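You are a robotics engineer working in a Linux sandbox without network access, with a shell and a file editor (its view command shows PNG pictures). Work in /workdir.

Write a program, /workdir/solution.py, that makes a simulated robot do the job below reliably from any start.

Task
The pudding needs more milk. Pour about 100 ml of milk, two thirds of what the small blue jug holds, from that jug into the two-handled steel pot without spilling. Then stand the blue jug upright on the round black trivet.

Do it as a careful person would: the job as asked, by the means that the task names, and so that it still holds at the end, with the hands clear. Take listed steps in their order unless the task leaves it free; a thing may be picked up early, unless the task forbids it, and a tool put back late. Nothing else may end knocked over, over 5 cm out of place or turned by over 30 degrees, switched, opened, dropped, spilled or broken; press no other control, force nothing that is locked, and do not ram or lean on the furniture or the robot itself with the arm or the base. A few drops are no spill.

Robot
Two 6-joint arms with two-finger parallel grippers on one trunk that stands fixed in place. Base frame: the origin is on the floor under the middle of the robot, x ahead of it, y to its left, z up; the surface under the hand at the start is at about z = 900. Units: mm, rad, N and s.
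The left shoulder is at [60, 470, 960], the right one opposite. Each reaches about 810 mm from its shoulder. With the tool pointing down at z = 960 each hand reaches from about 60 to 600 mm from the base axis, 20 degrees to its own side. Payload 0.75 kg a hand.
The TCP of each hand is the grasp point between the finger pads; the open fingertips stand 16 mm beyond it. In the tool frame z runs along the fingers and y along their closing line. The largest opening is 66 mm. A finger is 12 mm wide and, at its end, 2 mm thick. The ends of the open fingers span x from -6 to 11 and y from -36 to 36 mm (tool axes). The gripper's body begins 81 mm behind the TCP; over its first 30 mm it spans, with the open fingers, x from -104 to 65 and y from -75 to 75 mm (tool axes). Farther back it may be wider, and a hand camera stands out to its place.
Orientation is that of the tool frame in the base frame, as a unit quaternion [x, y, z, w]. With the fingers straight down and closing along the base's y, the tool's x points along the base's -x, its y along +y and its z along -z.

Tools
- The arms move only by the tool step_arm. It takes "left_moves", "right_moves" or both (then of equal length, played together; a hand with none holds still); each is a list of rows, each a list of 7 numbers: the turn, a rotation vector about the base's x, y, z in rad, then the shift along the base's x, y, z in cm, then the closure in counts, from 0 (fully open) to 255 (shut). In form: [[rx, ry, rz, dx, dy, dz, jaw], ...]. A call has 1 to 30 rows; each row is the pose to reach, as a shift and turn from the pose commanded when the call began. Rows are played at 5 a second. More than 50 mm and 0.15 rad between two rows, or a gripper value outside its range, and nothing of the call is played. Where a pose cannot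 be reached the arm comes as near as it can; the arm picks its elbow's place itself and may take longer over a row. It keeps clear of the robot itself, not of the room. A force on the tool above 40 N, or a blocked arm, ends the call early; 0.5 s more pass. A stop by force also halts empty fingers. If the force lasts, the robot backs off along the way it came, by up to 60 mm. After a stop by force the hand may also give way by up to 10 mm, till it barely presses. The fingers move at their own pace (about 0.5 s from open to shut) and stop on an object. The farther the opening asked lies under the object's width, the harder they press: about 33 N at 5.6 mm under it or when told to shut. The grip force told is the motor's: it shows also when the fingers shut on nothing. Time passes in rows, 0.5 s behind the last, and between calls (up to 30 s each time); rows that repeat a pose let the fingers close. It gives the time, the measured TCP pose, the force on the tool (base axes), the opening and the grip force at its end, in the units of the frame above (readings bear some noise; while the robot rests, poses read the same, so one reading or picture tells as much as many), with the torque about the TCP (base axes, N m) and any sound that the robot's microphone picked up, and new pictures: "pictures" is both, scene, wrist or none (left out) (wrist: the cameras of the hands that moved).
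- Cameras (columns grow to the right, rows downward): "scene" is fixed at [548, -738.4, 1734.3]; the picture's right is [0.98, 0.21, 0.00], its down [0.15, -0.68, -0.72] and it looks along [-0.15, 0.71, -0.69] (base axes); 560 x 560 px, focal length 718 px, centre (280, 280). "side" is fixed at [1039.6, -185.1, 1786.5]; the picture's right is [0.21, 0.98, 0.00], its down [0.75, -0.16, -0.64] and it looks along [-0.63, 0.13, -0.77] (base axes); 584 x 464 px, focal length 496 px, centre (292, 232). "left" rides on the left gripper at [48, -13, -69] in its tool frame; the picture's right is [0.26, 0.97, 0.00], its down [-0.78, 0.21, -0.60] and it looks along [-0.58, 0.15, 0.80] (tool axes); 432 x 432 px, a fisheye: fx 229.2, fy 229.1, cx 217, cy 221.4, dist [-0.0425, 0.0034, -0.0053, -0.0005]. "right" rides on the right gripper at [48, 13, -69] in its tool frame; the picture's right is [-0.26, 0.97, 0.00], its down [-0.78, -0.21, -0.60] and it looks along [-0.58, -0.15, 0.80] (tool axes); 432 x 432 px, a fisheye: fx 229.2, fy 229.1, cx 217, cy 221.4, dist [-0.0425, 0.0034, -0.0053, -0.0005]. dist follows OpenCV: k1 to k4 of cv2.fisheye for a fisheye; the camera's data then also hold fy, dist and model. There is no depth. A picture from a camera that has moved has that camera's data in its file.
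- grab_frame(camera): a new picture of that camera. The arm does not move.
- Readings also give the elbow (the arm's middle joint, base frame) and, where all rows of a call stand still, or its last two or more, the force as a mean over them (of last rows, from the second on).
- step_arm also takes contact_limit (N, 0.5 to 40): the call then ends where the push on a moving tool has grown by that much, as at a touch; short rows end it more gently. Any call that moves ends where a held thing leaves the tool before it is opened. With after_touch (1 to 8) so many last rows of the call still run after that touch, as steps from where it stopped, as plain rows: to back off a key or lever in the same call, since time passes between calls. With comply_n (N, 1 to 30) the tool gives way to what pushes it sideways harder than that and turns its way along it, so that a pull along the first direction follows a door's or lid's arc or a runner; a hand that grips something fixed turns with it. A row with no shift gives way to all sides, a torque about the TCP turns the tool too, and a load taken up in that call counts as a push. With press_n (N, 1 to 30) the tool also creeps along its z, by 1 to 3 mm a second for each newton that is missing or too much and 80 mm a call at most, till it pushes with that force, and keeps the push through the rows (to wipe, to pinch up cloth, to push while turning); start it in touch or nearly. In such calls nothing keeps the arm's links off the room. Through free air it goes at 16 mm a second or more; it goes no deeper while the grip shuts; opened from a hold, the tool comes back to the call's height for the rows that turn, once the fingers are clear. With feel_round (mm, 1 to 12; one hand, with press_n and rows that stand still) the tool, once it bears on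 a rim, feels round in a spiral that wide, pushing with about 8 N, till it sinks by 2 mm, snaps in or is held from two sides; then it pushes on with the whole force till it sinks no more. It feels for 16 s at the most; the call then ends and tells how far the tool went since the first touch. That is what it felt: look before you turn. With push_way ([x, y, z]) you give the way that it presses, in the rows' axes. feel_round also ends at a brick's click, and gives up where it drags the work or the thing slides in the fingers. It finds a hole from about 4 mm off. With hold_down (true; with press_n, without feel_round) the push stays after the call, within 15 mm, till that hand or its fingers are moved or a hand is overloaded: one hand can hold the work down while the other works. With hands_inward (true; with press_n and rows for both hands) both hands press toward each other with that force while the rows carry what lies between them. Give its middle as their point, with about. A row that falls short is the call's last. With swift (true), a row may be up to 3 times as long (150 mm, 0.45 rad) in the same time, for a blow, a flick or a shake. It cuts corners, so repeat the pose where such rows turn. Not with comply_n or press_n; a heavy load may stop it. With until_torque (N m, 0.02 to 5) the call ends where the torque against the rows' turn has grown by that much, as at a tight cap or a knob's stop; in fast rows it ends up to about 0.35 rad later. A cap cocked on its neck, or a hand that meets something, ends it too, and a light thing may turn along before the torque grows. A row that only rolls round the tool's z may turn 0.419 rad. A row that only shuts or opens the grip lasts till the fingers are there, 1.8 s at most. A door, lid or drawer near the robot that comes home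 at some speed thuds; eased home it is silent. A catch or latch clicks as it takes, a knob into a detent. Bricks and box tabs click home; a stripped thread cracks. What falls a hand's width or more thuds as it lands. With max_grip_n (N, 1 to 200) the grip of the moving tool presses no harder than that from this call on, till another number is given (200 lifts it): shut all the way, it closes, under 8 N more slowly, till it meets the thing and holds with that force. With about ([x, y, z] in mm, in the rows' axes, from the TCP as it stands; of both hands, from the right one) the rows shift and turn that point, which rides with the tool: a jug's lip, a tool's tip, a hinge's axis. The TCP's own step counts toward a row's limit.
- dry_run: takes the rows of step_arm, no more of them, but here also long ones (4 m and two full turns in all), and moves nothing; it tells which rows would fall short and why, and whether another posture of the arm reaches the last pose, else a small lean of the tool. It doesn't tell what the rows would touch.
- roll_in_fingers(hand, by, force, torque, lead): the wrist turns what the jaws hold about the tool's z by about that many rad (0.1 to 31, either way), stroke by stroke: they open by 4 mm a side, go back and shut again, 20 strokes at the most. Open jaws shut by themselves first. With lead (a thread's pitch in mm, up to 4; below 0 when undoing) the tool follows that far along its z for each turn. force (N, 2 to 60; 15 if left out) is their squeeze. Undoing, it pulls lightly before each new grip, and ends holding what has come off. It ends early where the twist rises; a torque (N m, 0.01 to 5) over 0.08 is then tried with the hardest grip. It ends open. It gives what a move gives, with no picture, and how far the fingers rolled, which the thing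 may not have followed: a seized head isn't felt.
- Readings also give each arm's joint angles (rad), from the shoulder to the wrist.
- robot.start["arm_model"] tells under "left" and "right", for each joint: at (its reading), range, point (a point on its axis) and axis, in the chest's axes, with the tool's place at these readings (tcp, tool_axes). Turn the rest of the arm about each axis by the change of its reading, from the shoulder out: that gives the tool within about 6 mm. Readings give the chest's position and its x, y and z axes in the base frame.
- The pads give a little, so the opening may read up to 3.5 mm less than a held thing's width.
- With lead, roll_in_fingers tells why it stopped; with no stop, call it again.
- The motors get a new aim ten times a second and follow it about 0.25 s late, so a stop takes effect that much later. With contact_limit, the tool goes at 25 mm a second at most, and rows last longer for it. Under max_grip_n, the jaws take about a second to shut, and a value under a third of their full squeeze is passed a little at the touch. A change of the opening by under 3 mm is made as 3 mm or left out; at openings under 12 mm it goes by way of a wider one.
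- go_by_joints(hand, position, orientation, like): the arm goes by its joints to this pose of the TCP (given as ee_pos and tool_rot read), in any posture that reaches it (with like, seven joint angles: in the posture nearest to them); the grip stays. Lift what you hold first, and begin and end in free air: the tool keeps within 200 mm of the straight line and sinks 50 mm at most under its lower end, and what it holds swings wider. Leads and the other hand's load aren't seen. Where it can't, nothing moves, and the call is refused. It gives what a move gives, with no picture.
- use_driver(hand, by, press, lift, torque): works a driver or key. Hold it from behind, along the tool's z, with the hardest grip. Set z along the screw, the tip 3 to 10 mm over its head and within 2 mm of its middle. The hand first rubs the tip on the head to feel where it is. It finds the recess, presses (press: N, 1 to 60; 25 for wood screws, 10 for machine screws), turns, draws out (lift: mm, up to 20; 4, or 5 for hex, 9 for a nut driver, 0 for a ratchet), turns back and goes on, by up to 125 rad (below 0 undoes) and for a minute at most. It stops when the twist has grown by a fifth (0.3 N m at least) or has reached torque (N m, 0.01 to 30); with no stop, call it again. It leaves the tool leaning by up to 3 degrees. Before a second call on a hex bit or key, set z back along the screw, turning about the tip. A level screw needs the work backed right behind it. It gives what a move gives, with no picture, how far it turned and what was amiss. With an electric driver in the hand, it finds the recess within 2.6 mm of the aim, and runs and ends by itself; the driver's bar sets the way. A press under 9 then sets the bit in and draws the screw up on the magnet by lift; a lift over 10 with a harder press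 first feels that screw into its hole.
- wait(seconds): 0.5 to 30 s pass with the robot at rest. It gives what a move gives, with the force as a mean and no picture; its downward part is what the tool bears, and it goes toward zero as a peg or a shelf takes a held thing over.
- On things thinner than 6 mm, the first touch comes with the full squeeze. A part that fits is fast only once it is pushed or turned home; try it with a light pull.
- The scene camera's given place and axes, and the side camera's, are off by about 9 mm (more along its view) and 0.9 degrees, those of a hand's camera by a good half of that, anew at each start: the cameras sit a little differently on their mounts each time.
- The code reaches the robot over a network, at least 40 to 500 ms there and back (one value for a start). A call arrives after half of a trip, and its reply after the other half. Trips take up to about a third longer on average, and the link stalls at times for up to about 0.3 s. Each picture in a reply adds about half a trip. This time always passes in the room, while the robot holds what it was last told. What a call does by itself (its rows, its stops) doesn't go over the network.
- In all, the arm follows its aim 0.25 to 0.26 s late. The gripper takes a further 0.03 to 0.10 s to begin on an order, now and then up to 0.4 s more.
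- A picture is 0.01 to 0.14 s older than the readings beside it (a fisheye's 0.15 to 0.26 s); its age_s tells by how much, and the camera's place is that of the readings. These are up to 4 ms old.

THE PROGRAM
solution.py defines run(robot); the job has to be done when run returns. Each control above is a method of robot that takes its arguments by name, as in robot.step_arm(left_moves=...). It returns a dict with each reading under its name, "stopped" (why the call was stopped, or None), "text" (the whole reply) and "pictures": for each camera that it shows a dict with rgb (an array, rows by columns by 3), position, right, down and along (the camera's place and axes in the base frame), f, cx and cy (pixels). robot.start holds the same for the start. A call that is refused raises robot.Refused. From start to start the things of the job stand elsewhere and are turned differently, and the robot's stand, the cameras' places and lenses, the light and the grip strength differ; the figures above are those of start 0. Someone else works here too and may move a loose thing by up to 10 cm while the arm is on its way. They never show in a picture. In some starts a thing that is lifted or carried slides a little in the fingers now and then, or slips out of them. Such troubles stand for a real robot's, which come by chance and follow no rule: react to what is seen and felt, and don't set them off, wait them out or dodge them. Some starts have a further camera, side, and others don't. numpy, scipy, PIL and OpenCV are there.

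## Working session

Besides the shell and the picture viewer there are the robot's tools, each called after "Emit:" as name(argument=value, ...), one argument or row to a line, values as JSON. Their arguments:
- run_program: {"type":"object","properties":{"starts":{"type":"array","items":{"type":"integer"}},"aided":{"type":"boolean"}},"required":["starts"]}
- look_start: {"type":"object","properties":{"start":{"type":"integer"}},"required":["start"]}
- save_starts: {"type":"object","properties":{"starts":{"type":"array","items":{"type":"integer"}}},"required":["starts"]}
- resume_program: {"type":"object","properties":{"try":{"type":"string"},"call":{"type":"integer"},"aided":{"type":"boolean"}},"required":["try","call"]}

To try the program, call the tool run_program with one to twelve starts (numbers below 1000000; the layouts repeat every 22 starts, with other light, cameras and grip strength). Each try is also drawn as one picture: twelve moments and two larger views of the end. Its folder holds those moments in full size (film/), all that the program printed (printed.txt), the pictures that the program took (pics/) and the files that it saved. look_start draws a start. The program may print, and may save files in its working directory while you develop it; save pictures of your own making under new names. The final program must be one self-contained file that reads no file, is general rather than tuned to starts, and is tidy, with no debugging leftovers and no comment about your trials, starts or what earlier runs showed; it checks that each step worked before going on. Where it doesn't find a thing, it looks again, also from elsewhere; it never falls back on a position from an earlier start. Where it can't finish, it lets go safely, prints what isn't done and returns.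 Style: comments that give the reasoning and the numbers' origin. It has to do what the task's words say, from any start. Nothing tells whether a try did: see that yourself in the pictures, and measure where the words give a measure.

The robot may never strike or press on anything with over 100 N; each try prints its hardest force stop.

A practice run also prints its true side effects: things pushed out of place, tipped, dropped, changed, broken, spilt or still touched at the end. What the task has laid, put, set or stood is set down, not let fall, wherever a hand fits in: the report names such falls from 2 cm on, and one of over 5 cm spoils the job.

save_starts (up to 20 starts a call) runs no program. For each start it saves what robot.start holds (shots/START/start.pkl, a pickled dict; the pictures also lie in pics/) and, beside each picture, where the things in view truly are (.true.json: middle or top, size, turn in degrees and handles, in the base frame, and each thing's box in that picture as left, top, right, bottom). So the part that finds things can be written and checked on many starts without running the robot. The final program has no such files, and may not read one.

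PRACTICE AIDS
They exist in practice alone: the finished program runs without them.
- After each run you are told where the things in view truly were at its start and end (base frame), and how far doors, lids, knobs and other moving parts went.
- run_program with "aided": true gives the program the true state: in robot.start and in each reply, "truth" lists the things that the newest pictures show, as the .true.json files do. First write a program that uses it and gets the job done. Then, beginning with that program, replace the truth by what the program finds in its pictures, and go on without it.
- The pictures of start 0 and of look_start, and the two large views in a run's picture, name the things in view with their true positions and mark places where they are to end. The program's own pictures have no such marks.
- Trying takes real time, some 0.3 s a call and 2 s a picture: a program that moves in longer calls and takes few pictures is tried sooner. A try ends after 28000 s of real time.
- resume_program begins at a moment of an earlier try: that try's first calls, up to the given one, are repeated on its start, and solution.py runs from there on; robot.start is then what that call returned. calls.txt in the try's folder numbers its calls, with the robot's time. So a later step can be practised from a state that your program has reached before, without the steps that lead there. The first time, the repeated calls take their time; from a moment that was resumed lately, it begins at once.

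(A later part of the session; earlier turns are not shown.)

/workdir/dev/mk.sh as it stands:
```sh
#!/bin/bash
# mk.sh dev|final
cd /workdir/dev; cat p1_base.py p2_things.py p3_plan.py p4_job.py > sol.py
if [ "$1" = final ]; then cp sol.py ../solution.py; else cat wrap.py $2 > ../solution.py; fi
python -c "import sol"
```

```bash
cd /workdir/dev; cat p3_plan.py; cat wrap.py
```

```text
# ------------------------------------------------------------------------------------------------ plans
# A state of the jug is x, y and z of its mouth, the heading of its spout, and its tilt toward the spout.
# A hold is a hand's pose in the jug's frame. Merits and costs are mm of room to spare.
Hold = namedtuple('Hold', 'side grasp cost pours')
Leg = namedtuple('Leg', 'merit hold path keys')
BACK = 85.  # this far back along the fingers their tips are 5 cm over the jug
LIFT = 18.  # how high the jug is carried: clear of the arm's 1 cm of sag, but with little way to fall if it slips
CLEAR, PLENTY, HOPELESS = 22., 20., -60.  # the least distance from the pot; merits that leave no wish, or no hope


def posed(state):
    R = rz(state[..., 3]) @ ry(state[..., 4])
    return frame(R, state[..., :3] - R @ MOUTH)


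def state_of(J):
    return np.r_[apply(J, MOUTH), heading(J[:3, 1]) - np.pi / 2, np.arctan2(-J[2, 0], J[2, 2])]


def raised(state, d):
    return state + d * np.eye(5)[2]


def between(keys, n):
    return np.concatenate([np.linspace(a, b, n + 1)[1:] for a, b in zip(keys, keys[1:])])


def standing(places, tilts=(0,)):
    """The jug's states with its foot on these places, at 24 headings each."""
    return np.array([[*(place + rz(yaw) @ ry(angle) @ MOUTH), yaw, angle]
                     for place in places for yaw in rad(np.arange(0, 360, 15)) for angle in tilts]).reshape(-1, 5)


def pinch(side, where, hand, lean):
    """A pinch of the wall, where degrees from the spout, with the tool leaning along the wall to either hand.

    The pads lie 15 mm under the rim, where the neck is straight enough for them not to creep, and 5 degrees
    outward like the wall below. The lean, toward the camera's side, keeps the wrist within reach. Only a
    pinch abreast of the spout that leans toward it ends up level, and out of the stream, when pouring.
    """
    R = rz(rad(where - 90)) @ rx(rad(5)) @ ry(hand * rad(lean)) @ np.diag([hand, -hand, -1.])
    cost = 3 * (hand == SENSE[side]) + 3 * (abs(where) in (45, 135)) + (lean - 20)  # the camera sees best outside
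    return Hold(side, frame(R, 27.3 * level(rad(where)) + 84.5 * UP), cost, where == 90 * hand)


# From 21 degrees of lean on, the inner finger's edge meets the rim, unless it comes to lie in the spout.
HOLDS = [pinch(side, sign * where, hand * sign, lean) for side in SHOULDER for sign in (1, -1)
         for where, hand, lean in [*itertools.product(range(45, 136, 15), (1, -1), [20]), (60, 1, 26)]]


def ease_at(holds, states):
    """For each hold and state of the standing jug: the room for coming, gripping and lifting."""
    M = posed(states) @ np.array([hold.grasp for hold in holds])[:, None]
    M = np.array([M, backed(M, BACK), shifted(M, LIFT * UP)])
    left = np.array([[hold.side == 'left'] for hold in holds])
    return np.minimum(np.where(left, ease(M, 'left'), ease(M, 'right')).min(0), PLENTY)


class Goal:
    """Where a leg is to end. A kind of goal lists its ways to end as their keys, their room and their costs."""

    def __init__(self):
        self.known = {}

    def ends(self, hold):
        """The best few ways to end with this hold."""
        name = hold.side, hold.pours, hold.grasp.tobytes()
        if name not in self.known:
            ways = [(min(room, PLENTY), cost, keys) for keys, room, cost in self.ways(hold) if room > HOPELESS]
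            self.known[name] = sorted(ways, key=lambda way: way[1] - way[0])[:10]
        return self.known[name]


class Standing(Goal):
    """Standing the jug in one of these states."""

    def __init__(self, states, costs=0.):
        super().__init__()
        self.states, self.costs = states, costs + np.zeros(len(states))

    def ways(self, hold):
        M = posed(self.states) @ hold.grasp
        room = ease(np.array([M, backed(M, 45), shifted(M, LIFT * UP)]), hold.side).min(0)
        return zip(np.stack([raised(self.states, LIFT), self.states], 1), room, self.costs)


class Pouring(Goal):
    """Tilting the jug over the pot, from well before the first drop up to the last tilt."""

    def __init__(self, pot, first, last):
        super().__init__()
        self.pot, self.first = pot, first
        self.tilts = np.r_[first - rad(14), np.linspace(first - rad(4), last, 4)]

    def state(self, hold, yaw, offset, angle):
        """The lip offset from the pot's middle toward the shoulder, and as low as the rim lets jug and hand go."""
        R = rz(yaw) @ ry(angle)
        lowest = ((np.r_[JUG.hull, apply(hold.grasp, HAND_HULL)] - LIP) @ R[2]).min()
        offset = offset + 280 * max(self.first - rad(4) - angle, 0)  # 5 mm a degree nearer while nothing can run yet
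        lip = self.pot + offset * unit((SHOULDER[hold.side] - self.pot) * FLAT) + (CLEAR + 4 - lowest) * UP
        return np.r_[lip + R @ (MOUTH - LIP), yaw, angle]

    def ways(self, hold):
        """The spout points back at the shoulder, some 25 degrees off that line so that the wrist stays bent."""
        home = (SHOULDER[hold.side] - self.pot) * FLAT
        for off, offset, near in itertools.product((15, 25, 35), (15, 30, 45), (420, 470)) if hold.pours else ():
            yaw = heading(home) + SENSE[hold.side] * rad(off)
            entry = self.pot + max(norm(home) - near, 120) * unit(home) + (MOUTH[2] + CLEAR + 10) * UP
            keys = np.array([np.r_[entry, yaw, rad(12)], *(self.state(hold, yaw, offset, t) for t in self.tilts)])
            yield keys, ease(posed(keys) @ hold.grasp, hold.side).min(), 0.3 * (offset - 15) + 0.1 * abs(off - 25)


class Planner:
    """Chooses hand, hold and route so that the arm stays at ease and everything clears the pot."""

    def __init__(self, pot, ears, trivet, bare):
        self.pot, self.ears, self.trivet = pot, [pot + s * EAR_AT * level(ears) for s in (1, -1)], trivet
        bare = bare[(self.clearance(bare) > 75) & (norm((bare - trivet) * FLAT, axis=1) > TRIVET_R + 75)]
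        left, right = (norm((bare - S) * FLAT, axis=1) for S in SHOULDER.values())
        # Places to change the grip at: the best for both arms alike, and those that favour either.
        picks = {np.maximum(left + bias, right - bias).argmin() for bias in (-70, -35, 0, 35, 70) if len(bare)}
        stops = standing(bare[sorted(picks)])
        self.stops = stops[self.clearance(apply(posed(stops), JUG.hull)).min(1) > CLEAR]

    def clearance(self, X):
        """How far points are from the pot, taken as three upright cylinders."""
        parts = [(self.pot, RIM_OUT), *((ear, EAR_R) for ear in self.ears)]
        return np.maximum(np.min([norm((X - c) * FLAT, axis=-1) - r for c, r in parts], 0), X[..., 2] - RIM_Z)

    def floor(self, states):
        """The least height of the carried jug's mouth; it has risen over the trivet 2 cm before the foot gets there."""
        near = np.clip((TRIVET_R + 80 - norm((states[..., :3] - self.trivet) * FLAT, axis=-1)) / 30, 0, 1)
        return COUNTER + near * (TRIVET_Z - COUNTER) + LIFT + MOUTH[2]

    def distance(self, hold, J):
        """How near jug and hand come to the pot in these poses of the jug."""
        return self.clearance(np.concatenate([apply(J, JUG.hull), apply(J @ hold.grasp, HAND_HULL)], -2)).min()

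    def route(self, hold, start, end):
        """The best way from start to the keys of end: turning either way round, bowed toward the shoulder or not.

        The jug stays low and upright for as much of the way as pot and reach allow.
        """
        short, share, legs = wrap(end[0, 3] - start[3]), np.linspace(0, 1, 33), []
        low, high, share = (start, end[0], share) if start[2] < end[0, 2] else (end[0], start, 1 - share)
        for spun, bow, climb in itertools.product((short, short - np.sign(short) * 2 * np.pi), (0, 60, 120),
                                                  ((0.85, 1), (0.5, 1), (0, 1), (0, 0.5))):
            keys = end + (start[3] + spun - end[0, 3]) * np.eye(5)[3]
            middle = (start + keys[0]) / 2
            middle[:3] += bow * unit((SHOULDER[hold.side] - middle[:3]) * FLAT)
            middle[0] = max(middle[0], min(start[0], end[0, 0]))  # not out over the counter's edge
            path = np.r_[[start], between([start, middle, keys[0]], 16)]
            path[:, 2] = np.maximum(np.interp(share, climb, [low[2], high[2]]), self.floor(path))
            path[:, 4] = np.interp(share, climb, [low[4], high[4]])
            J = posed(np.r_[path, between(keys, 4)])
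            M = J @ hold.grasp
            if abs(np.diff(inverse(M, hold.side), axis=0)).max() < 0.6:  # else a roll joint would pass its end
                room = ease(M, hold.side)
                # A tight spot at the start is the same for all routes; only what is tighter still counts.
                room = room[room < room[:2].min() - 2].min(initial=min(room[len(path):].min(), PLENTY))
                cost = 0.02 * bow + 0.5 * abs(spun) + 6 * (1.85 - sum(climb))
                legs.append(Leg(room - cost - 5 * max(CLEAR - self.distance(hold, J), 0), hold, path, keys))
        return max(legs, key=lambda leg: leg.merit, default=Leg(-np.inf, hold, None, None))

    def direct(self, holds, start, goal, held=False):
        """The best single leg. The room at its two ends bounds its merit, so only few routes need to be tried."""
        options = []
        for hold, here in zip(holds, [PLENTY] if held else ease_at(holds, start[None])[:, 0]):
            if here > HOPELESS:
                extra = hold.cost + PLENTY - here
                options += [(room, cost + extra, hold, keys) for room, cost, keys in goal.ends(hold)]
        best = Leg(-np.inf, None, None, None)
        for room, cost, hold, keys in sorted(options, key=lambda option: option[1] - option[0])[:30]:
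            if room - cost > best.merit + 2:
                leg = self.route(hold, start, keys)
                best = max(best, leg._replace(merit=min(room, leg.merit) - cost), key=lambda leg: leg.merit)
        return best

    def plan(self, holds, start, goal, held):
        """The next leg, and whether it ends at the goal rather than at a place to change the grip.

        What the legs lack of PLENTY adds up, and each change of grip has to be worth its while.
        """
        best = self.direct(holds, start, goal, held)
        if best.merit >= 0 or not len(self.stops):
            return best, True
        change, final, merit = PLENTY + 18, True, best.merit
        onward = np.array([self.direct(HOLDS, stop, goal).merit for stop in self.stops])
        at_stop = ease_at(HOLDS, self.stops) - [[hold.cost] for hold in HOLDS]
        hops = np.minimum(at_stop[:, :, None], at_stop[:, None]).max(0)
        onward = np.maximum(onward, (hops + onward).max(1) - change) - change  # or by way of a second stop
        for stop, rest in sorted(zip(self.stops, onward), key=lambda pair: -pair[1]):
            if PLENTY + rest > merit + 2:
                leg = self.direct(holds, start, Standing(stop[None]), held)
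                if leg.merit + rest > merit:
                    best, final, merit = leg, False, leg.merit + rest
        return best, final
# dev wrapper: logs every call and the Job's steps
import sys, os, time, pickle, traceback; sys.path.insert(0,'/workdir/dev')
import sol
from dbg2 import *
class Spy:
    def __init__(s,robot):
        s._r=robot; s.start=robot.start; s.Refused=robot.Refused; s.log=[('start',{},robot.start)]; s.f=open('log.txt','a'); s.truth={}; s.t=0; s.fmax=0; s.note(robot.start)
    def note(s,r):
        for t in r.get('truth',[]) or []:
            if 'centre' in t: s.truth[t['name']]=t
        s.t=r.get('time_s',s.t)
        for h in ('left','right'):
            if h+'_contact_force' in r: s.fmax=max(s.fmax,norm(r[h+'_contact_force']))
    def __getattr__(s,n):
        def call(*a,**k):
            r=getattr(s._r,n)(*a,**k); s.log.append((n,k,r)); s.note(r); return r
        return call
    def say(s,*a): print(len(s.log)-1,f'{s.t:.0f}s',*a,file=s.f,flush=True)
    def save(s): pickle.dump(s.log,open('log.pkl','wb'))
def brief(x):
    if isinstance(x,sol.Leg): return f"Leg({x.merit:.0f} {x.hold and x.hold.side} {x.hold and show(x.hold.grasp)} to {None if x.keys is None else x.keys[-1]})"
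    if isinstance(x,tuple): return '('+', '.join(brief(y) for y in x)+')'
    if isinstance(x,np.ndarray) and x.shape==(4,4): return show(x)
    if isinstance(x,np.ndarray) and x.shape==(3,3): return str(deg(Rotation.from_matrix(x).as_rotvec()))
    if isinstance(x,np.ndarray) and x.size>8: return f'array{x.shape}'
    if isinstance(x,(float,np.floating)): return f'{x:.3f}'
    return str(x)
def run(robot):
    R=Spy(robot); jobs=[]; depth=[0]
    def tap(owner,name,extra=None,top=False):
        f=getattr(owner,name)
        def g(*a,**k):
            depth[0]+=not isinstance(owner,type) and owner is sol
            try: r=f(*a,**k)
            except sol.Hitch as h: R.say('  !',name,h); raise
            finally: depth[0]-=not isinstance(owner,type) and owner is sol
            if depth[0]==0: R.say(name,brief(r),extra(*a) if extra else '')
            if name in ('look',): R.log[-1][2]['view']=(r.pose,a[0].mount,a[0].opening)
            return r
        setattr(owner,name,g)
    def tj(j=None):
        t=R.truth.get('milk jug'); return '' if t is None else f"| true {t['centre']} yaw {t.get('yaw')} tilt {t.get('tilt')}"
    def mine(j): 
        if j.jug is None: return 'no jug'
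        f,R.fmax=R.fmax,0
        return f"mid {apply(j.jug,[-18.4,0,50]).round()} yaw {deg(heading(-j.jug[:3,0])):.0f} tilt {deg(tilt(j.jug)):.1f} {tj()} F{f:.0f}"
    for n in ('fit_jug','refind_jug','find_jug','plumb','find_pot','find_trivet','find_mount','milk_level','find_bare','find_ears'): tap(sol,n)
    tap(sol.Planner,'plan')
    tap(sol.Job,'sight',lambda j,*a: mine(j)); tap(sol.Job,'gauge'); tap(sol.Job,'check_milk',lambda j: f'full {j.full:.0f} left {j.left:.0f} misread {deg(j.misread):.1f}')
    tap(sol.Job,'survey',lambda j: f"pot {j.pot} trivet {j.trivet} | {[R.truth.get(n,{}).get('centre') for n in ('steel pot','trivet')]}")
    tap(sol.Job,'check_hold',lambda j: f"{not j.slid} grasp {show(j.hold.grasp)} open {j.hand.opening} askew {deg(Rotation.from_matrix(j.hand.askew).as_rotvec())} {j.hand.offset} {mine(j)}")
    tap(sol.Job,'watch',lambda j,*w: f"deg {deg(state_of(j.jug)[4]):.1f} lip {(apply(j.jug,LIP)-j.pot).round()} askew {deg(Rotation.from_matrix(j.hand.askew).as_rotvec())} {j.hand.offset} {mine(j)}")
    tap(sol.Arm,'touch_down',lambda h,m: f"{h.pose[:3,3]} {h.reply[h.side+'_contact_force']}")
    tap(sol.Hand,'face',lambda h,*a: f"{h.side} {show(h.pose)} ease {ease(h.pose,h.side):.0f}")
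    look=sol.Hand.look
    def look2(h,*a,**k):
        v=look(h,*a,**k); R.log[-1][2]['view']=(v.pose,h.mount,h.opening); R.log[-1][2]['by']=sys._getframe(1).f_code.co_name; return v
    sol.Hand.look=look2
    hook=globals().get('HOOK')
    if hook: hook(R)
    t0=time.process_time()
    try: sol.run(R)
    except Exception: R.say(traceback.format_exc()); raise
    finally: R.say('cpu',round(time.process_time()-t0)); R.save()
```

View /workdir/runs/029_start155/film.png

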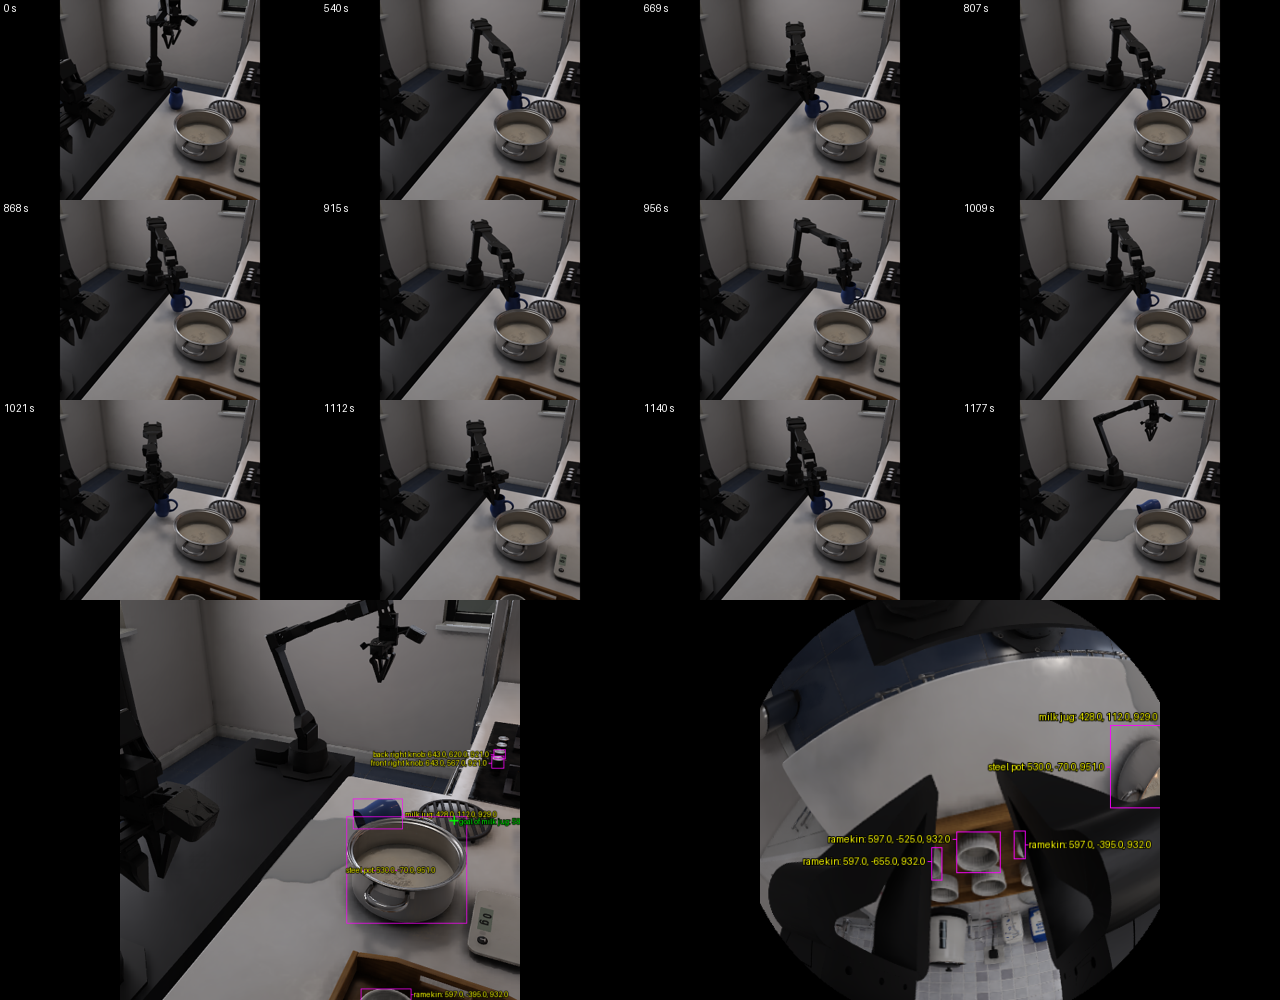

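```bash
cd /workdir/dev; ./mk.sh dev; sed -n 100,260p ../runs/029_start155/calls.txt | cut -c1-150; ls ../runs/029_start155/pics | wc -l
```

```text
100 180.5 s step_arm
101 180.8 s grab_frame
102 184.5 s step_arm
103 184.8 s grab_frame
104 188.0 s step_arm
105 188.4 s grab_frame
106 191.1 s step_arm
107 191.4 s grab_frame
108 198.0 s wait
109 198.3 s grab_frame
110 202.3 s step_arm
111 204.6 s wait
112 209.3 s step_arm
113 213.8 s step_arm
114 218.4 s step_arm
115 221.8 s step_arm
116 225.3 s step_arm
117 225.6 s grab_frame
118 226.2 s grab_frame
119 230.2 s step_arm
120 230.6 s grab_frame
121 231.1 s grab_frame
122 235.6 s step_arm
123 236.0 s grab_frame
124 236.5 s grab_frame
125 237.7 s grab_frame
126 243.8 s step_arm
127 244.1 s grab_frame
128 244.7 s grab_frame
129 249.0 s step_arm
130 249.3 s grab_frame
131 249.9 s grab_frame
132 254.3 s step_arm
133 254.6 s grab_frame
134 255.2 s grab_frame
135 259.6 s step_arm
136 259.9 s grab_frame
137 260.5 s grab_frame
138 262.5 s step_arm
139 263.8 s step_arm
140 265.0 s step_arm
141 266.3 s step_arm
142 267.5 s step_arm
143 268.8 s step_arm
144 270.0 s step_arm
145 271.3 s step_arm
146 272.5 s step_arm
147 274.8 s step_arm
148 275.2 s grab_frame
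149 277.0 s step_arm
150 279.3 s step_arm
151 279.6 s grab_frame
152 283.9 s step_arm
153 287.9 s step_arm
154 292.6 s step_arm
155 297.1 s step_arm
156 301.5 s step_arm
157 301.8 s grab_frame
158 302.8 s grab_frame
159 304.1 s grab_frame
160 310.3 s step_arm
161 316.0 s step_arm
162 316.3 s grab_frame
163 319.5 s step_arm
164 320.8 s step_arm
165 322.0 s step_arm
166 323.2 s step_arm
167 323.6 s grab_frame
168 325.6 s step_arm
169 326.9 s step_arm
170 327.2 s grab_frame
171 329.3 s step_arm
172 330.6 s step_arm
173 331.8 s step_arm
174 333.1 s step_arm
175 333.4 s grab_frame
176 335.8 s step_arm
177 336.2 s grab_frame
178 338.2 s step_arm
179 339.5 s step_arm
180 339.8 s grab_frame
181 340.4 s grab_frame
182 344.3 s step_arm
183 344.6 s grab_frame
184 345.1 s grab_frame
185 349.3 s step_arm
186 349.7 s grab_frame
187 350.2 s grab_frame
188 354.1 s step_arm
189 354.4 s grab_frame
190 355.0 s grab_frame
191 359.1 s step_arm
192 359.4 s grab_frame
193 360.0 s grab_frame
194 361.2 s grab_frame
195 381.7 s step_arm
196 382.1 s grab_frame
197 382.6 s grab_frame
198 386.9 s step_arm
199 387.3 s grab_frame
200 387.9 s grab_frame
201 389.1 s grab_frame
202 405.8 s step_arm
203 406.2 s grab_frame
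204 406.7 s grab_frame
205 407.9 s grab_frame
206 411.9 s step_arm
207 412.2 s grab_frame
208 412.8 s grab_frame
209 416.8 s step_arm
210 417.2 s grab_frame
211 417.7 s grab_frame
212 418.9 s grab_frame
213 437.5 s step_arm
214 437.9 s grab_frame
215 438.4 s grab_frame
216 439.6 s grab_frame
217 443.7 s step_arm
218 444.1 s grab_frame
219 444.6 s grab_frame
220 445.9 s grab_frame
221 465.6 s step_arm
222 466.0 s grab_frame
223 466.5 s grab_frame
224 467.7 s grab_frame
225 471.9 s step_arm
226 472.3 s grab_frame
227 472.8 s grab_frame
228 477.2 s step_arm
229 477.6 s grab_frame
230 478.1 s grab_frame
231 479.3 s grab_frame
232 498.3 s step_arm
233 498.7 s grab_frame
234 499.2 s grab_frame
235 503.4 s step_arm
236 503.8 s grab_frame
237 504.3 s grab_frame
238 505.6 s grab_frame
239 511.5 s step_arm
240 511.9 s grab_frame
241 512.5 s grab_frame
242 517.0 s step_arm
243 517.4 s grab_frame
244 518.0 s grab_frame
245 519.2 s grab_frame
246 539.5 s step_arm
247 539.9 s grab_frame
248 540.4 s grab_frame
249 544.7 s step_arm
250 545.1 s grab_frame
251 545.6 s grab_frame
252 549.8 s step_arm
253 550.1 s grab_frame
254 550.7 s grab_frame
255 555.0 s step_arm
256 555.3 s grab_frame
257 555.9 s grab_frame
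258 557.1 s grab_frame
259 562.9 s step_arm
260 563.2 s grab_frame
568
```

Emit:
run_program(
  starts=[155,153,149],
)

```text
start 155: the program ran to its end; ended at 914 s after 503 calls; force stops 0; side effects: none; picture: runs/030_start155/film.png
truly, at the start (base frame, mm): milk jug middle [326.0, 171.0, 950.0], turned 116.0 degrees; steel pot middle [530.0, -70.0, 951.0], turned -90.0 degrees; trivet top [582.0, 215.0, 918.0], turned 109.0 degrees; ramekin middle [597.0, -525.0, 932.0], turned -53.0 degrees; ramekin middle [597.0, -395.0, 932.0], turned -90.0 degrees; ramekin middle [597.0, -655.0, 932.0], turned -16.0 degrees; trivet middle [582.0, 215.0, 909.0], turned 109.0 degrees; wooden tray middle [662.0, -525.0, 931.0], turned -90.0 degrees
truly, at the end (base frame, mm): milk jug middle [420.0, 96.0, 950.0], turned 3.0 degrees; steel pot middle [530.0, -70.0, 951.0], turned -90.0 degrees; trivet top [582.0, 215.0, 918.0], turned 109.0 degrees; ramekin middle [597.0, -525.0, 932.0], turned -53.0 degrees; ramekin middle [597.0, -395.0, 932.0], turned -90.0 degrees; ramekin middle [597.0, -655.0, 932.0], turned -16.0 degrees; oven temperature dial middle [535.0, 481.0, 808.0], turned to 0.0 degrees (shut 0.0, open 260.0); front right knob middle [643.0, 567.0, 921.0], turned to 0.0 degrees (shut 0.0, open 160.0)
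truly, parts that move: top baking drawer unit drawer slides from 0 (shut) to 470 (open) mm: 0 at the start, 0 to 0 on the way, 0 at the end; oven temperature dial turns from 0 (shut) to 260 (open) degrees: 0 at the start, 0 to 0 on the way, 0 at the end; front right knob turns from 0 (shut) to 160 (open) degrees: 0 at the start, 0 to 0 on the way, 0 at the end; back right knob turns from 0 (shut) to 160 (open) degrees: 0 at the start, 0 to 0 on the way, 0 at the end; second baking drawer unit drawer slides from 0 (shut) to 470 (open) mm: 0 at the start, 0 to 0 on the way, 0 at the end; kitchen scale tare button slides from 0 (shut) to 2 (open) mm: -0 at the start, -0 to -0 on the way, -0 at the end; back left knob turns from 0 (shut) to 160 (open) degrees: 0 at the start, 0 to 0 on the way, 0 at the end; front left knob turns from 0 (shut) to 160 (open) degrees: 0 at the start, 0 to 0 on the way, 0 at the end
Giving up: trying again does not help.
Done: about 99 of 100 ml are poured.
Not done: the jug does not stand upright on the trivet.

start 153: the program ran to its end; ended at 298 s after 197 calls; force stops 0; side effects: none; picture: runs/030_start153/film.png
truly, at the start (base frame, mm): milk jug middle [342.0, 76.0, 950.0], turned -74.0 degrees; steel pot middle [530.0, -70.0, 951.0], turned -90.0 degrees; trivet top [588.0, 245.0, 918.0], turned 24.0 degrees; ramekin middle [597.0, -525.0, 932.0], turned -53.0 degrees; ramekin middle [597.0, -395.0, 932.0], turned -90.0 degrees; ramekin middle [597.0, -655.0, 932.0], turned -16.0 degrees; trivet middle [588.0, 245.0, 909.0], turned 24.0 degrees; wooden tray middle [662.0, -525.0, 931.0], turned -90.0 degrees
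truly, at the end (base frame, mm): milk jug middle [607.0, 216.0, 968.0], turned 1.0 degrees; steel pot middle [530.0, -70.0, 951.0], turned -90.0 degrees; trivet top [588.0, 245.0, 918.0], turned 24.0 degrees; ramekin middle [597.0, -525.0, 932.0], turned -53.0 degrees; ramekin middle [597.0, -395.0, 932.0], turned -90.0 degrees; ramekin middle [597.0, -655.0, 932.0], turned -16.0 degrees; front right knob middle [643.0, 567.0, 921.0], turned to 0.0 degrees (shut 0.0, open 160.0); wooden tray middle [662.0, -525.0, 931.0], turned -90.0 degrees
truly, parts that move: top baking drawer unit drawer slides from 0 (shut) to 470 (open) mm: 0 at the start, 0 to 0 on the way, 0 at the end; front right knob turns from 0 (shut) to 160 (open) degrees: 0 at the start, 0 to 0 on the way, 0 at the end; back right knob turns from 0 (shut) to 160 (open) degrees: 0 at the start, 0 to 0 on the way, 0 at the end; second baking drawer unit drawer slides from 0 (shut) to 470 (open) mm: 0 at the start, 0 to 0 on the way, 0 at the end; kitchen scale tare button slides from 0 (shut) to 2 (open) mm: -0 at the start, -0 to -0 on the way, -0 at the end; oven temperature dial turns from 0 (shut) to 260 (open) degrees: 0 at the start, 0 to 0 on the way, 0 at the end; back left knob turns from 0 (shut) to 160 (open) degrees: 0 at the start, 0 to 0 on the way, 0 at the end; front left knob turns from 0 (shut) to 160 (open) degrees: 0 at the start, 0 to 0 on the way, 0 at the end
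Done: about 91 of 100 ml are poured.
Done: the jug stands upright on the trivet.

start 149: the program ran to its end; ended at 321 s after 200 calls; force stops 0; side effects: none; picture: runs/030_start149/film.png
truly, at the start (base frame, mm): milk jug middle [353.0, 198.0, 950.0], turned 34.0 degrees; steel pot middle [530.0, -70.0, 951.0], turned -90.0 degrees; trivet top [591.0, 221.0, 918.0], turned -61.0 degrees; ramekin middle [597.0, -525.0, 932.0], turned -53.0 degrees; ramekin middle [597.0, -395.0, 932.0], turned -90.0 degrees; trivet middle [591.0, 221.0, 909.0], turned -61.0 degrees; ramekin middle [597.0, -655.0, 932.0], turned -16.0 degrees; wooden tray middle [662.0, -525.0, 931.0], turned -90.0 degrees
truly, at the end (base frame, mm): milk jug middle [604.0, 212.0, 968.0], turned -16.0 degrees; steel pot middle [530.0, -70.0, 951.0], turned -90.0 degrees; ramekin middle [597.0, -525.0, 932.0], turned -53.0 degrees; ramekin middle [597.0, -395.0, 932.0], turned -90.0 degrees; ramekin middle [597.0, -655.0, 932.0], turned -16.0 degrees; oven temperature dial middle [535.0, 481.0, 808.0], turned to 0.0 degrees (shut 0.0, open 260.0); front right knob middle [643.0, 567.0, 921.0], turned to 0.0 degrees (shut 0.0, open 160.0)
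truly, parts that move: top baking drawer unit drawer slides from 0 (shut) to 470 (open) mm: 0 at the start, 0 to 0 on the way, 0 at the end; oven temperature dial turns from 0 (shut) to 260 (open) degrees: 0 at the start, 0 to 0 on the way, 0 at the end; front right knob turns from 0 (shut) to 160 (open) degrees: 0 at the start, 0 to 0 on the way, 0 at the end; back right knob turns from 0 (shut) to 160 (open) degrees: 0 at the start, 0 to 0 on the way, 0 at the end; second baking drawer unit drawer slides from 0 (shut) to 470 (open) mm: 0 at the start, 0 to 0 on the way, 0 at the end; kitchen scale tare button slides from 0 (shut) to 2 (open) mm: -0 at the start, -0 to -0 on the way, -0 at the end; back left knob turns from 0 (shut) to 160 (open) degrees: 0 at the start, 0 to 0 on the way, 0 at the end; front left knob turns from 0 (shut) to 160 (open) degrees: 0 at the start, 0 to 0 on the way, 0 at the end
Done: about 98 of 100 ml are poured.
Done: the jug stands upright on the trivet.
```

```bash
cd /workdir; grep -E "survey|plan|find_pot|find_trivet|touch_down" runs/030_start155/log.txt | cut -c1-190 | sed -n 1,200p | awk 'NR<=30 || (NR>50 && NR<150)'
```

```text
4 5s find_pot [ 536.  -80. 1001.] 
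4 5s find_trivet [584. 214. 918.] 
5 5s survey True pot [ 536.  -80. 1001.] trivet [584. 214. 918.] | [None, None]
8 16s find_pot [ 524.  -78. 1001.] 
8 16s plan (Leg(20 left [ 13.7 -23.6  84.5] [-42.4 153.7   0.6] to [ 300.     -2.   1000.     -1.83    0.  ]), False) 
30 51s find_pot [ 536.  -82. 1001.] 
30 51s find_trivet [584. 214. 918.] 
30 51s survey True pot [ 536.  -82. 1001.] trivet [584. 214. 918.] | [None, None]
30 51s plan (Leg(20 left [ 14.  -22.7  84.4] [-42.8 154.8  -1.4] to [ 300.     -2.   1000.     -1.83    0.  ]), False) 
33 58s find_pot [ 536.  -82. 1001.] 
33 58s find_trivet [584. 212. 918.] 
33 58s survey True pot [ 536.  -82. 1001.] trivet [584. 212. 918.] | [None, None]
36 63s find_pot [ 536.  -84. 1001.] 
36 63s find_trivet [584. 210. 918.] 
36 63s survey True pot [ 536.  -84. 1001.] trivet [584. 210. 918.] | [None, None]
48 80s touch_down None [274.39 -12.15 980.88] [3.1, -9.0, 2.7]
54 87s find_pot [ 534.  -82. 1001.] 
54 87s find_trivet [584. 214. 918.] 
55 87s survey True pot [ 534.  -82. 1001.] trivet [584. 214. 918.] | [None, None]
55 87s plan (Leg(17 right [  0.  -27.3  84.5] [172.4  -1.3 -30.4] to [ 527.34  -81.21 1100.6    -2.02    1.26]), True) 
76 123s find_pot [ 534.  -76. 1001.] 
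76 123s find_trivet [584. 218. 918.] 
76 123s survey True pot [ 534.  -76. 1001.] trivet [584. 218. 918.] | [None, None]
76 123s plan (Leg(19 right [ -1.5 -27.   85.7] [172.8  -5.5 -30.5] to [ 527.34  -75.26 1099.95   -2.01    1.26]), True) 
89 144s touch_down None [ 262.91  -38.7  1010.52] [-4.6, -8.9, -10.5]
95 150s find_pot [ 534.  -74. 1001.] 
95 150s find_trivet [584. 220. 918.] 
96 150s survey True pot [ 534.  -74. 1001.] trivet [584. 220. 918.] | [None, None]
96 150s plan (Leg(19 right [  0.  -27.3  84.5] [172.4  -1.3 -30.4] to [ 527.34  -73.28 1100.6    -2.01    1.26]), True) 
118 178s find_pot [ 536.  -74. 1001.] 
132 200s find_pot [ 532.  -78. 1001.] 
132 200s find_trivet [582. 216. 918.] 
132 200s survey True pot [ 532.  -78. 1001.] trivet [582. 216. 918.] | [None, None]
135 205s find_pot [ 534.  -74. 1001.] 
135 205s find_trivet [ 594. -332.  918.] 
135 205s survey True pot [ 534.  -74. 1001.] trivet [ 594. -332.  918.] | [None, None]
136 205s find_pot [ 534.  -76. 1001.] 
136 205s find_trivet [ 590. -338.  918.] 
136 205s survey True pot [ 534.  -76. 1001.] trivet [ 590. -338.  918.] | [None, None]
136 205s plan (Leg(20 right [  0.1 -27.5  83.1] [173.4  -1.8 -25.3] to [ 527.34  -75.26 1096.67   -2.01    1.26]), True) 
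139 210s find_pot [ 534.  -76. 1001.] 
139 210s find_trivet [ 590. -338.  918.] 
139 210s survey True pot [ 534.  -76. 1001.] trivet [ 590. -338.  918.] | [None, None]
142 217s find_pot [ 536.  -82. 1001.] 
142 217s find_trivet [584. 214. 918.] 
142 217s survey True pot [ 536.  -82. 1001.] trivet [584. 214. 918.] | [None, None]
146 232s find_pot [ 522.  -74. 1001.] 
148 237s find_pot [ 518.  -70. 1001.] 
150 241s find_pot [ 520.  -70. 1001.] 
152 245s find_pot [ 520.  -70. 1001.] 
154 248s find_pot [ 520.  -70. 1001.] 
156 251s find_pot [ 522.  -70. 1001.] 
158 258s find_pot [ 522.  -70. 1001.] 
167 285s find_pot [ 536.  -76. 1001.] 
167 285s find_trivet [586. 216. 918.] 
167 285s survey True pot [ 536.  -76. 1001.] trivet [586. 216. 918.] | [None, None]
167 285s plan (Leg(18 right [ -0.9 -28.4  83.5] [174.9  -3.6 -24.4] to [ 306.    -38.   1000.     -3.14    0.  ]), False) 
170 291s find_pot [ 534.  -74. 1001.] 
170 291s find_trivet [584. 220. 918.] 
170 291s survey True pot [ 534.  -74. 1001.] trivet [584. 220. 918.] | [None, None]
173 296s find_pot [ 534.  -76. 1001.] 
173 296s find_trivet [584. 218. 918.] 
173 296s survey True pot [ 534.  -76. 1001.] trivet [584. 218. 918.] | [None, None]
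176 302s find_pot [ 534.  -78. 1001.] 
176 302s find_trivet [584. 216. 918.] 
176 302s survey True pot [ 534.  -78. 1001.] trivet [584. 216. 918.] | [None, None]
179 307s find_pot [ 538.  -76. 1001.] 
179 307s find_trivet [584. 216. 918.] 
179 307s survey True pot [ 538.  -76. 1001.] trivet [584. 216. 918.] | [None, None]
188 320s touch_down None [313.02  -9.37 989.93] [5.2, 11.6, 1.2]
198 334s find_pot [ 534.  -74. 1001.] 
198 334s find_trivet [ 588. -338.  918.] 
199 334s survey True pot [ 534.  -74. 1001.] trivet [ 588. -338.  918.] | [None, None]
199 334s plan (Leg(18 right [ 13.7 -23.6  84.5] [162.6  42.2 -26.7] to [ 578.3  -340.43 1018.     -3.14    0.  ]), True) 
219 362s find_pot [ 534.  -76. 1001.] 
219 362s find_trivet [584. 218. 918.] 
219 362s survey True pot [ 534.  -76. 1001.] trivet [584. 218. 918.] | [None, None]
219 362s plan (Leg(19 right [ 14.2 -23.   82.3] [161.3  42.6 -25.5] to [ 300.     34.   1000.     -2.88    0.  ]), False) 
222 369s find_pot [ 534.  -76. 1001.] 
222 369s find_trivet [ 590. -338.  918.] 
222 369s survey True pot [ 534.  -76. 1001.] trivet [ 590. -338.  918.] | [None, None]
223 369s find_pot [ 534.  -76. 1001.] 
223 369s find_trivet [ 590. -338.  918.] 
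223 369s survey True pot [ 534.  -76. 1001.] trivet [ 590. -338.  918.] | [None, None]
223 369s plan (Leg(16 right [ 14.5 -23.2  82.1] [161.5  42.7 -26. ] to [ 580.3  -340.42 1018.     -2.88    0.  ]), True) 
226 375s find_pot [ 536.  -76. 1001.] 
226 375s find_trivet [ 590. -338.  918.] 
226 375s survey True pot [ 536.  -76. 1001.] trivet [ 590. -338.  918.] | [None, None]
229 380s find_pot [ 534.  -76. 1001.] 
229 380s find_trivet [584. 218. 918.] 
229 380s survey True pot [ 534.  -76. 1001.] trivet [584. 218. 918.] | [None, None]
230 380s find_pot [ 534.  -74. 1001.] 
230 380s find_trivet [584. 218. 918.] 
230 380s survey True pot [ 534.  -74. 1001.] trivet [584. 218. 918.] | [None, None]
230 380s plan (Leg(19 right [ 14.1 -23.   81.9] [161.2  42.9 -25.3] to [ 300.     34.   1000.     -2.88    0.  ]), False) 
233 388s find_pot [ 534.  -76. 1001.] 
233 388s find_trivet [ 590. -338.  918.] 
233 388s survey True pot [ 534.  -76. 1001.] trivet [ 590. -338.  918.] | [None, None]
234 388s find_pot [ 534.  -76. 1001.] 
234 388s find_trivet [ 590. -338.  918.] 
234 388s survey True pot [ 534.  -76. 1001.] trivet [ 590. -338.  918.] | [None, None]
234 388s plan (Leg(18 right [ 14.4 -23.   82.1] [161.2  43.2 -25.5] to [ 580.3  -340.42 1018.     -2.88    0.  ]), True) 
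237 394s find_pot [ 534.  -76. 1001.] 
237 394s find_trivet [584. 218. 918.] 
237 394s survey True pot [ 534.  -76. 1001.] trivet [584. 218. 918.] | [None, None]
238 394s find_pot [ 534.  -76. 1001.] 
238 394s find_trivet [584. 218. 918.] 
238 394s survey True pot [ 534.  -76. 1001.] trivet [584. 218. 918.] | [None, None]
238 394s plan (Leg(17 right [ 14.5 -23.3  81.8] [162.8  43.  -23.4] to [ 300.     34.   1000.     -2.62    0.  ]), False) 
241 402s find_pot [ 534.  -76. 1001.] 
241 402s find_trivet [ 590. -338.  918.] 
241 402s survey True pot [ 534.  -76. 1001.] trivet [ 590. -338.  918.] | [None, None]
242 402s find_pot [ 534.  -76. 1001.] 
242 402s find_trivet [ 590. -338.  918.] 
242 402s survey True pot [ 534.  -76. 1001.] trivet [ 590. -338.  918.] | [None, None]
242 402s plan (Leg(18 right [ 14.9 -23.3  81.6] [162.6  44.4 -23.3] to [ 580.3  -340.42 1018.     -2.88    0.  ]), True) 
245 408s find_pot [ 534.  -74. 1001.] 
245 408s find_trivet [584. 220. 918.] 
245 408s survey True pot [ 534.  -74. 1001.] trivet [584. 220. 918.] | [None, None]
246 408s find_pot [ 534.  -74. 1001.] 
246 408s find_trivet [584. 220. 918.] 
246 408s survey True pot [ 534.  -74. 1001.] trivet [584. 220. 918.] | [None, None]
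246 408s plan (Leg(20 right [ 14.4 -23.1  81.7] [162.4  43.5 -23. ] to [ 300.    -2.  1000.    -3.4    0. ]), False) 
249 416s find_pot [ 538.  -74. 1001.] 
249 416s find_trivet [ 590. -338.  918.] 
249 416s survey True pot [ 538.  -74. 1001.] trivet [ 590. -338.  918.] | [None, None]
250 416s find_pot [ 536.  -76. 1001.] 
250 416s find_trivet [ 590. -338.  918.] 
250 416s survey True pot [ 536.  -76. 1001.] trivet [ 590. -338.  918.] | [None, None]
```

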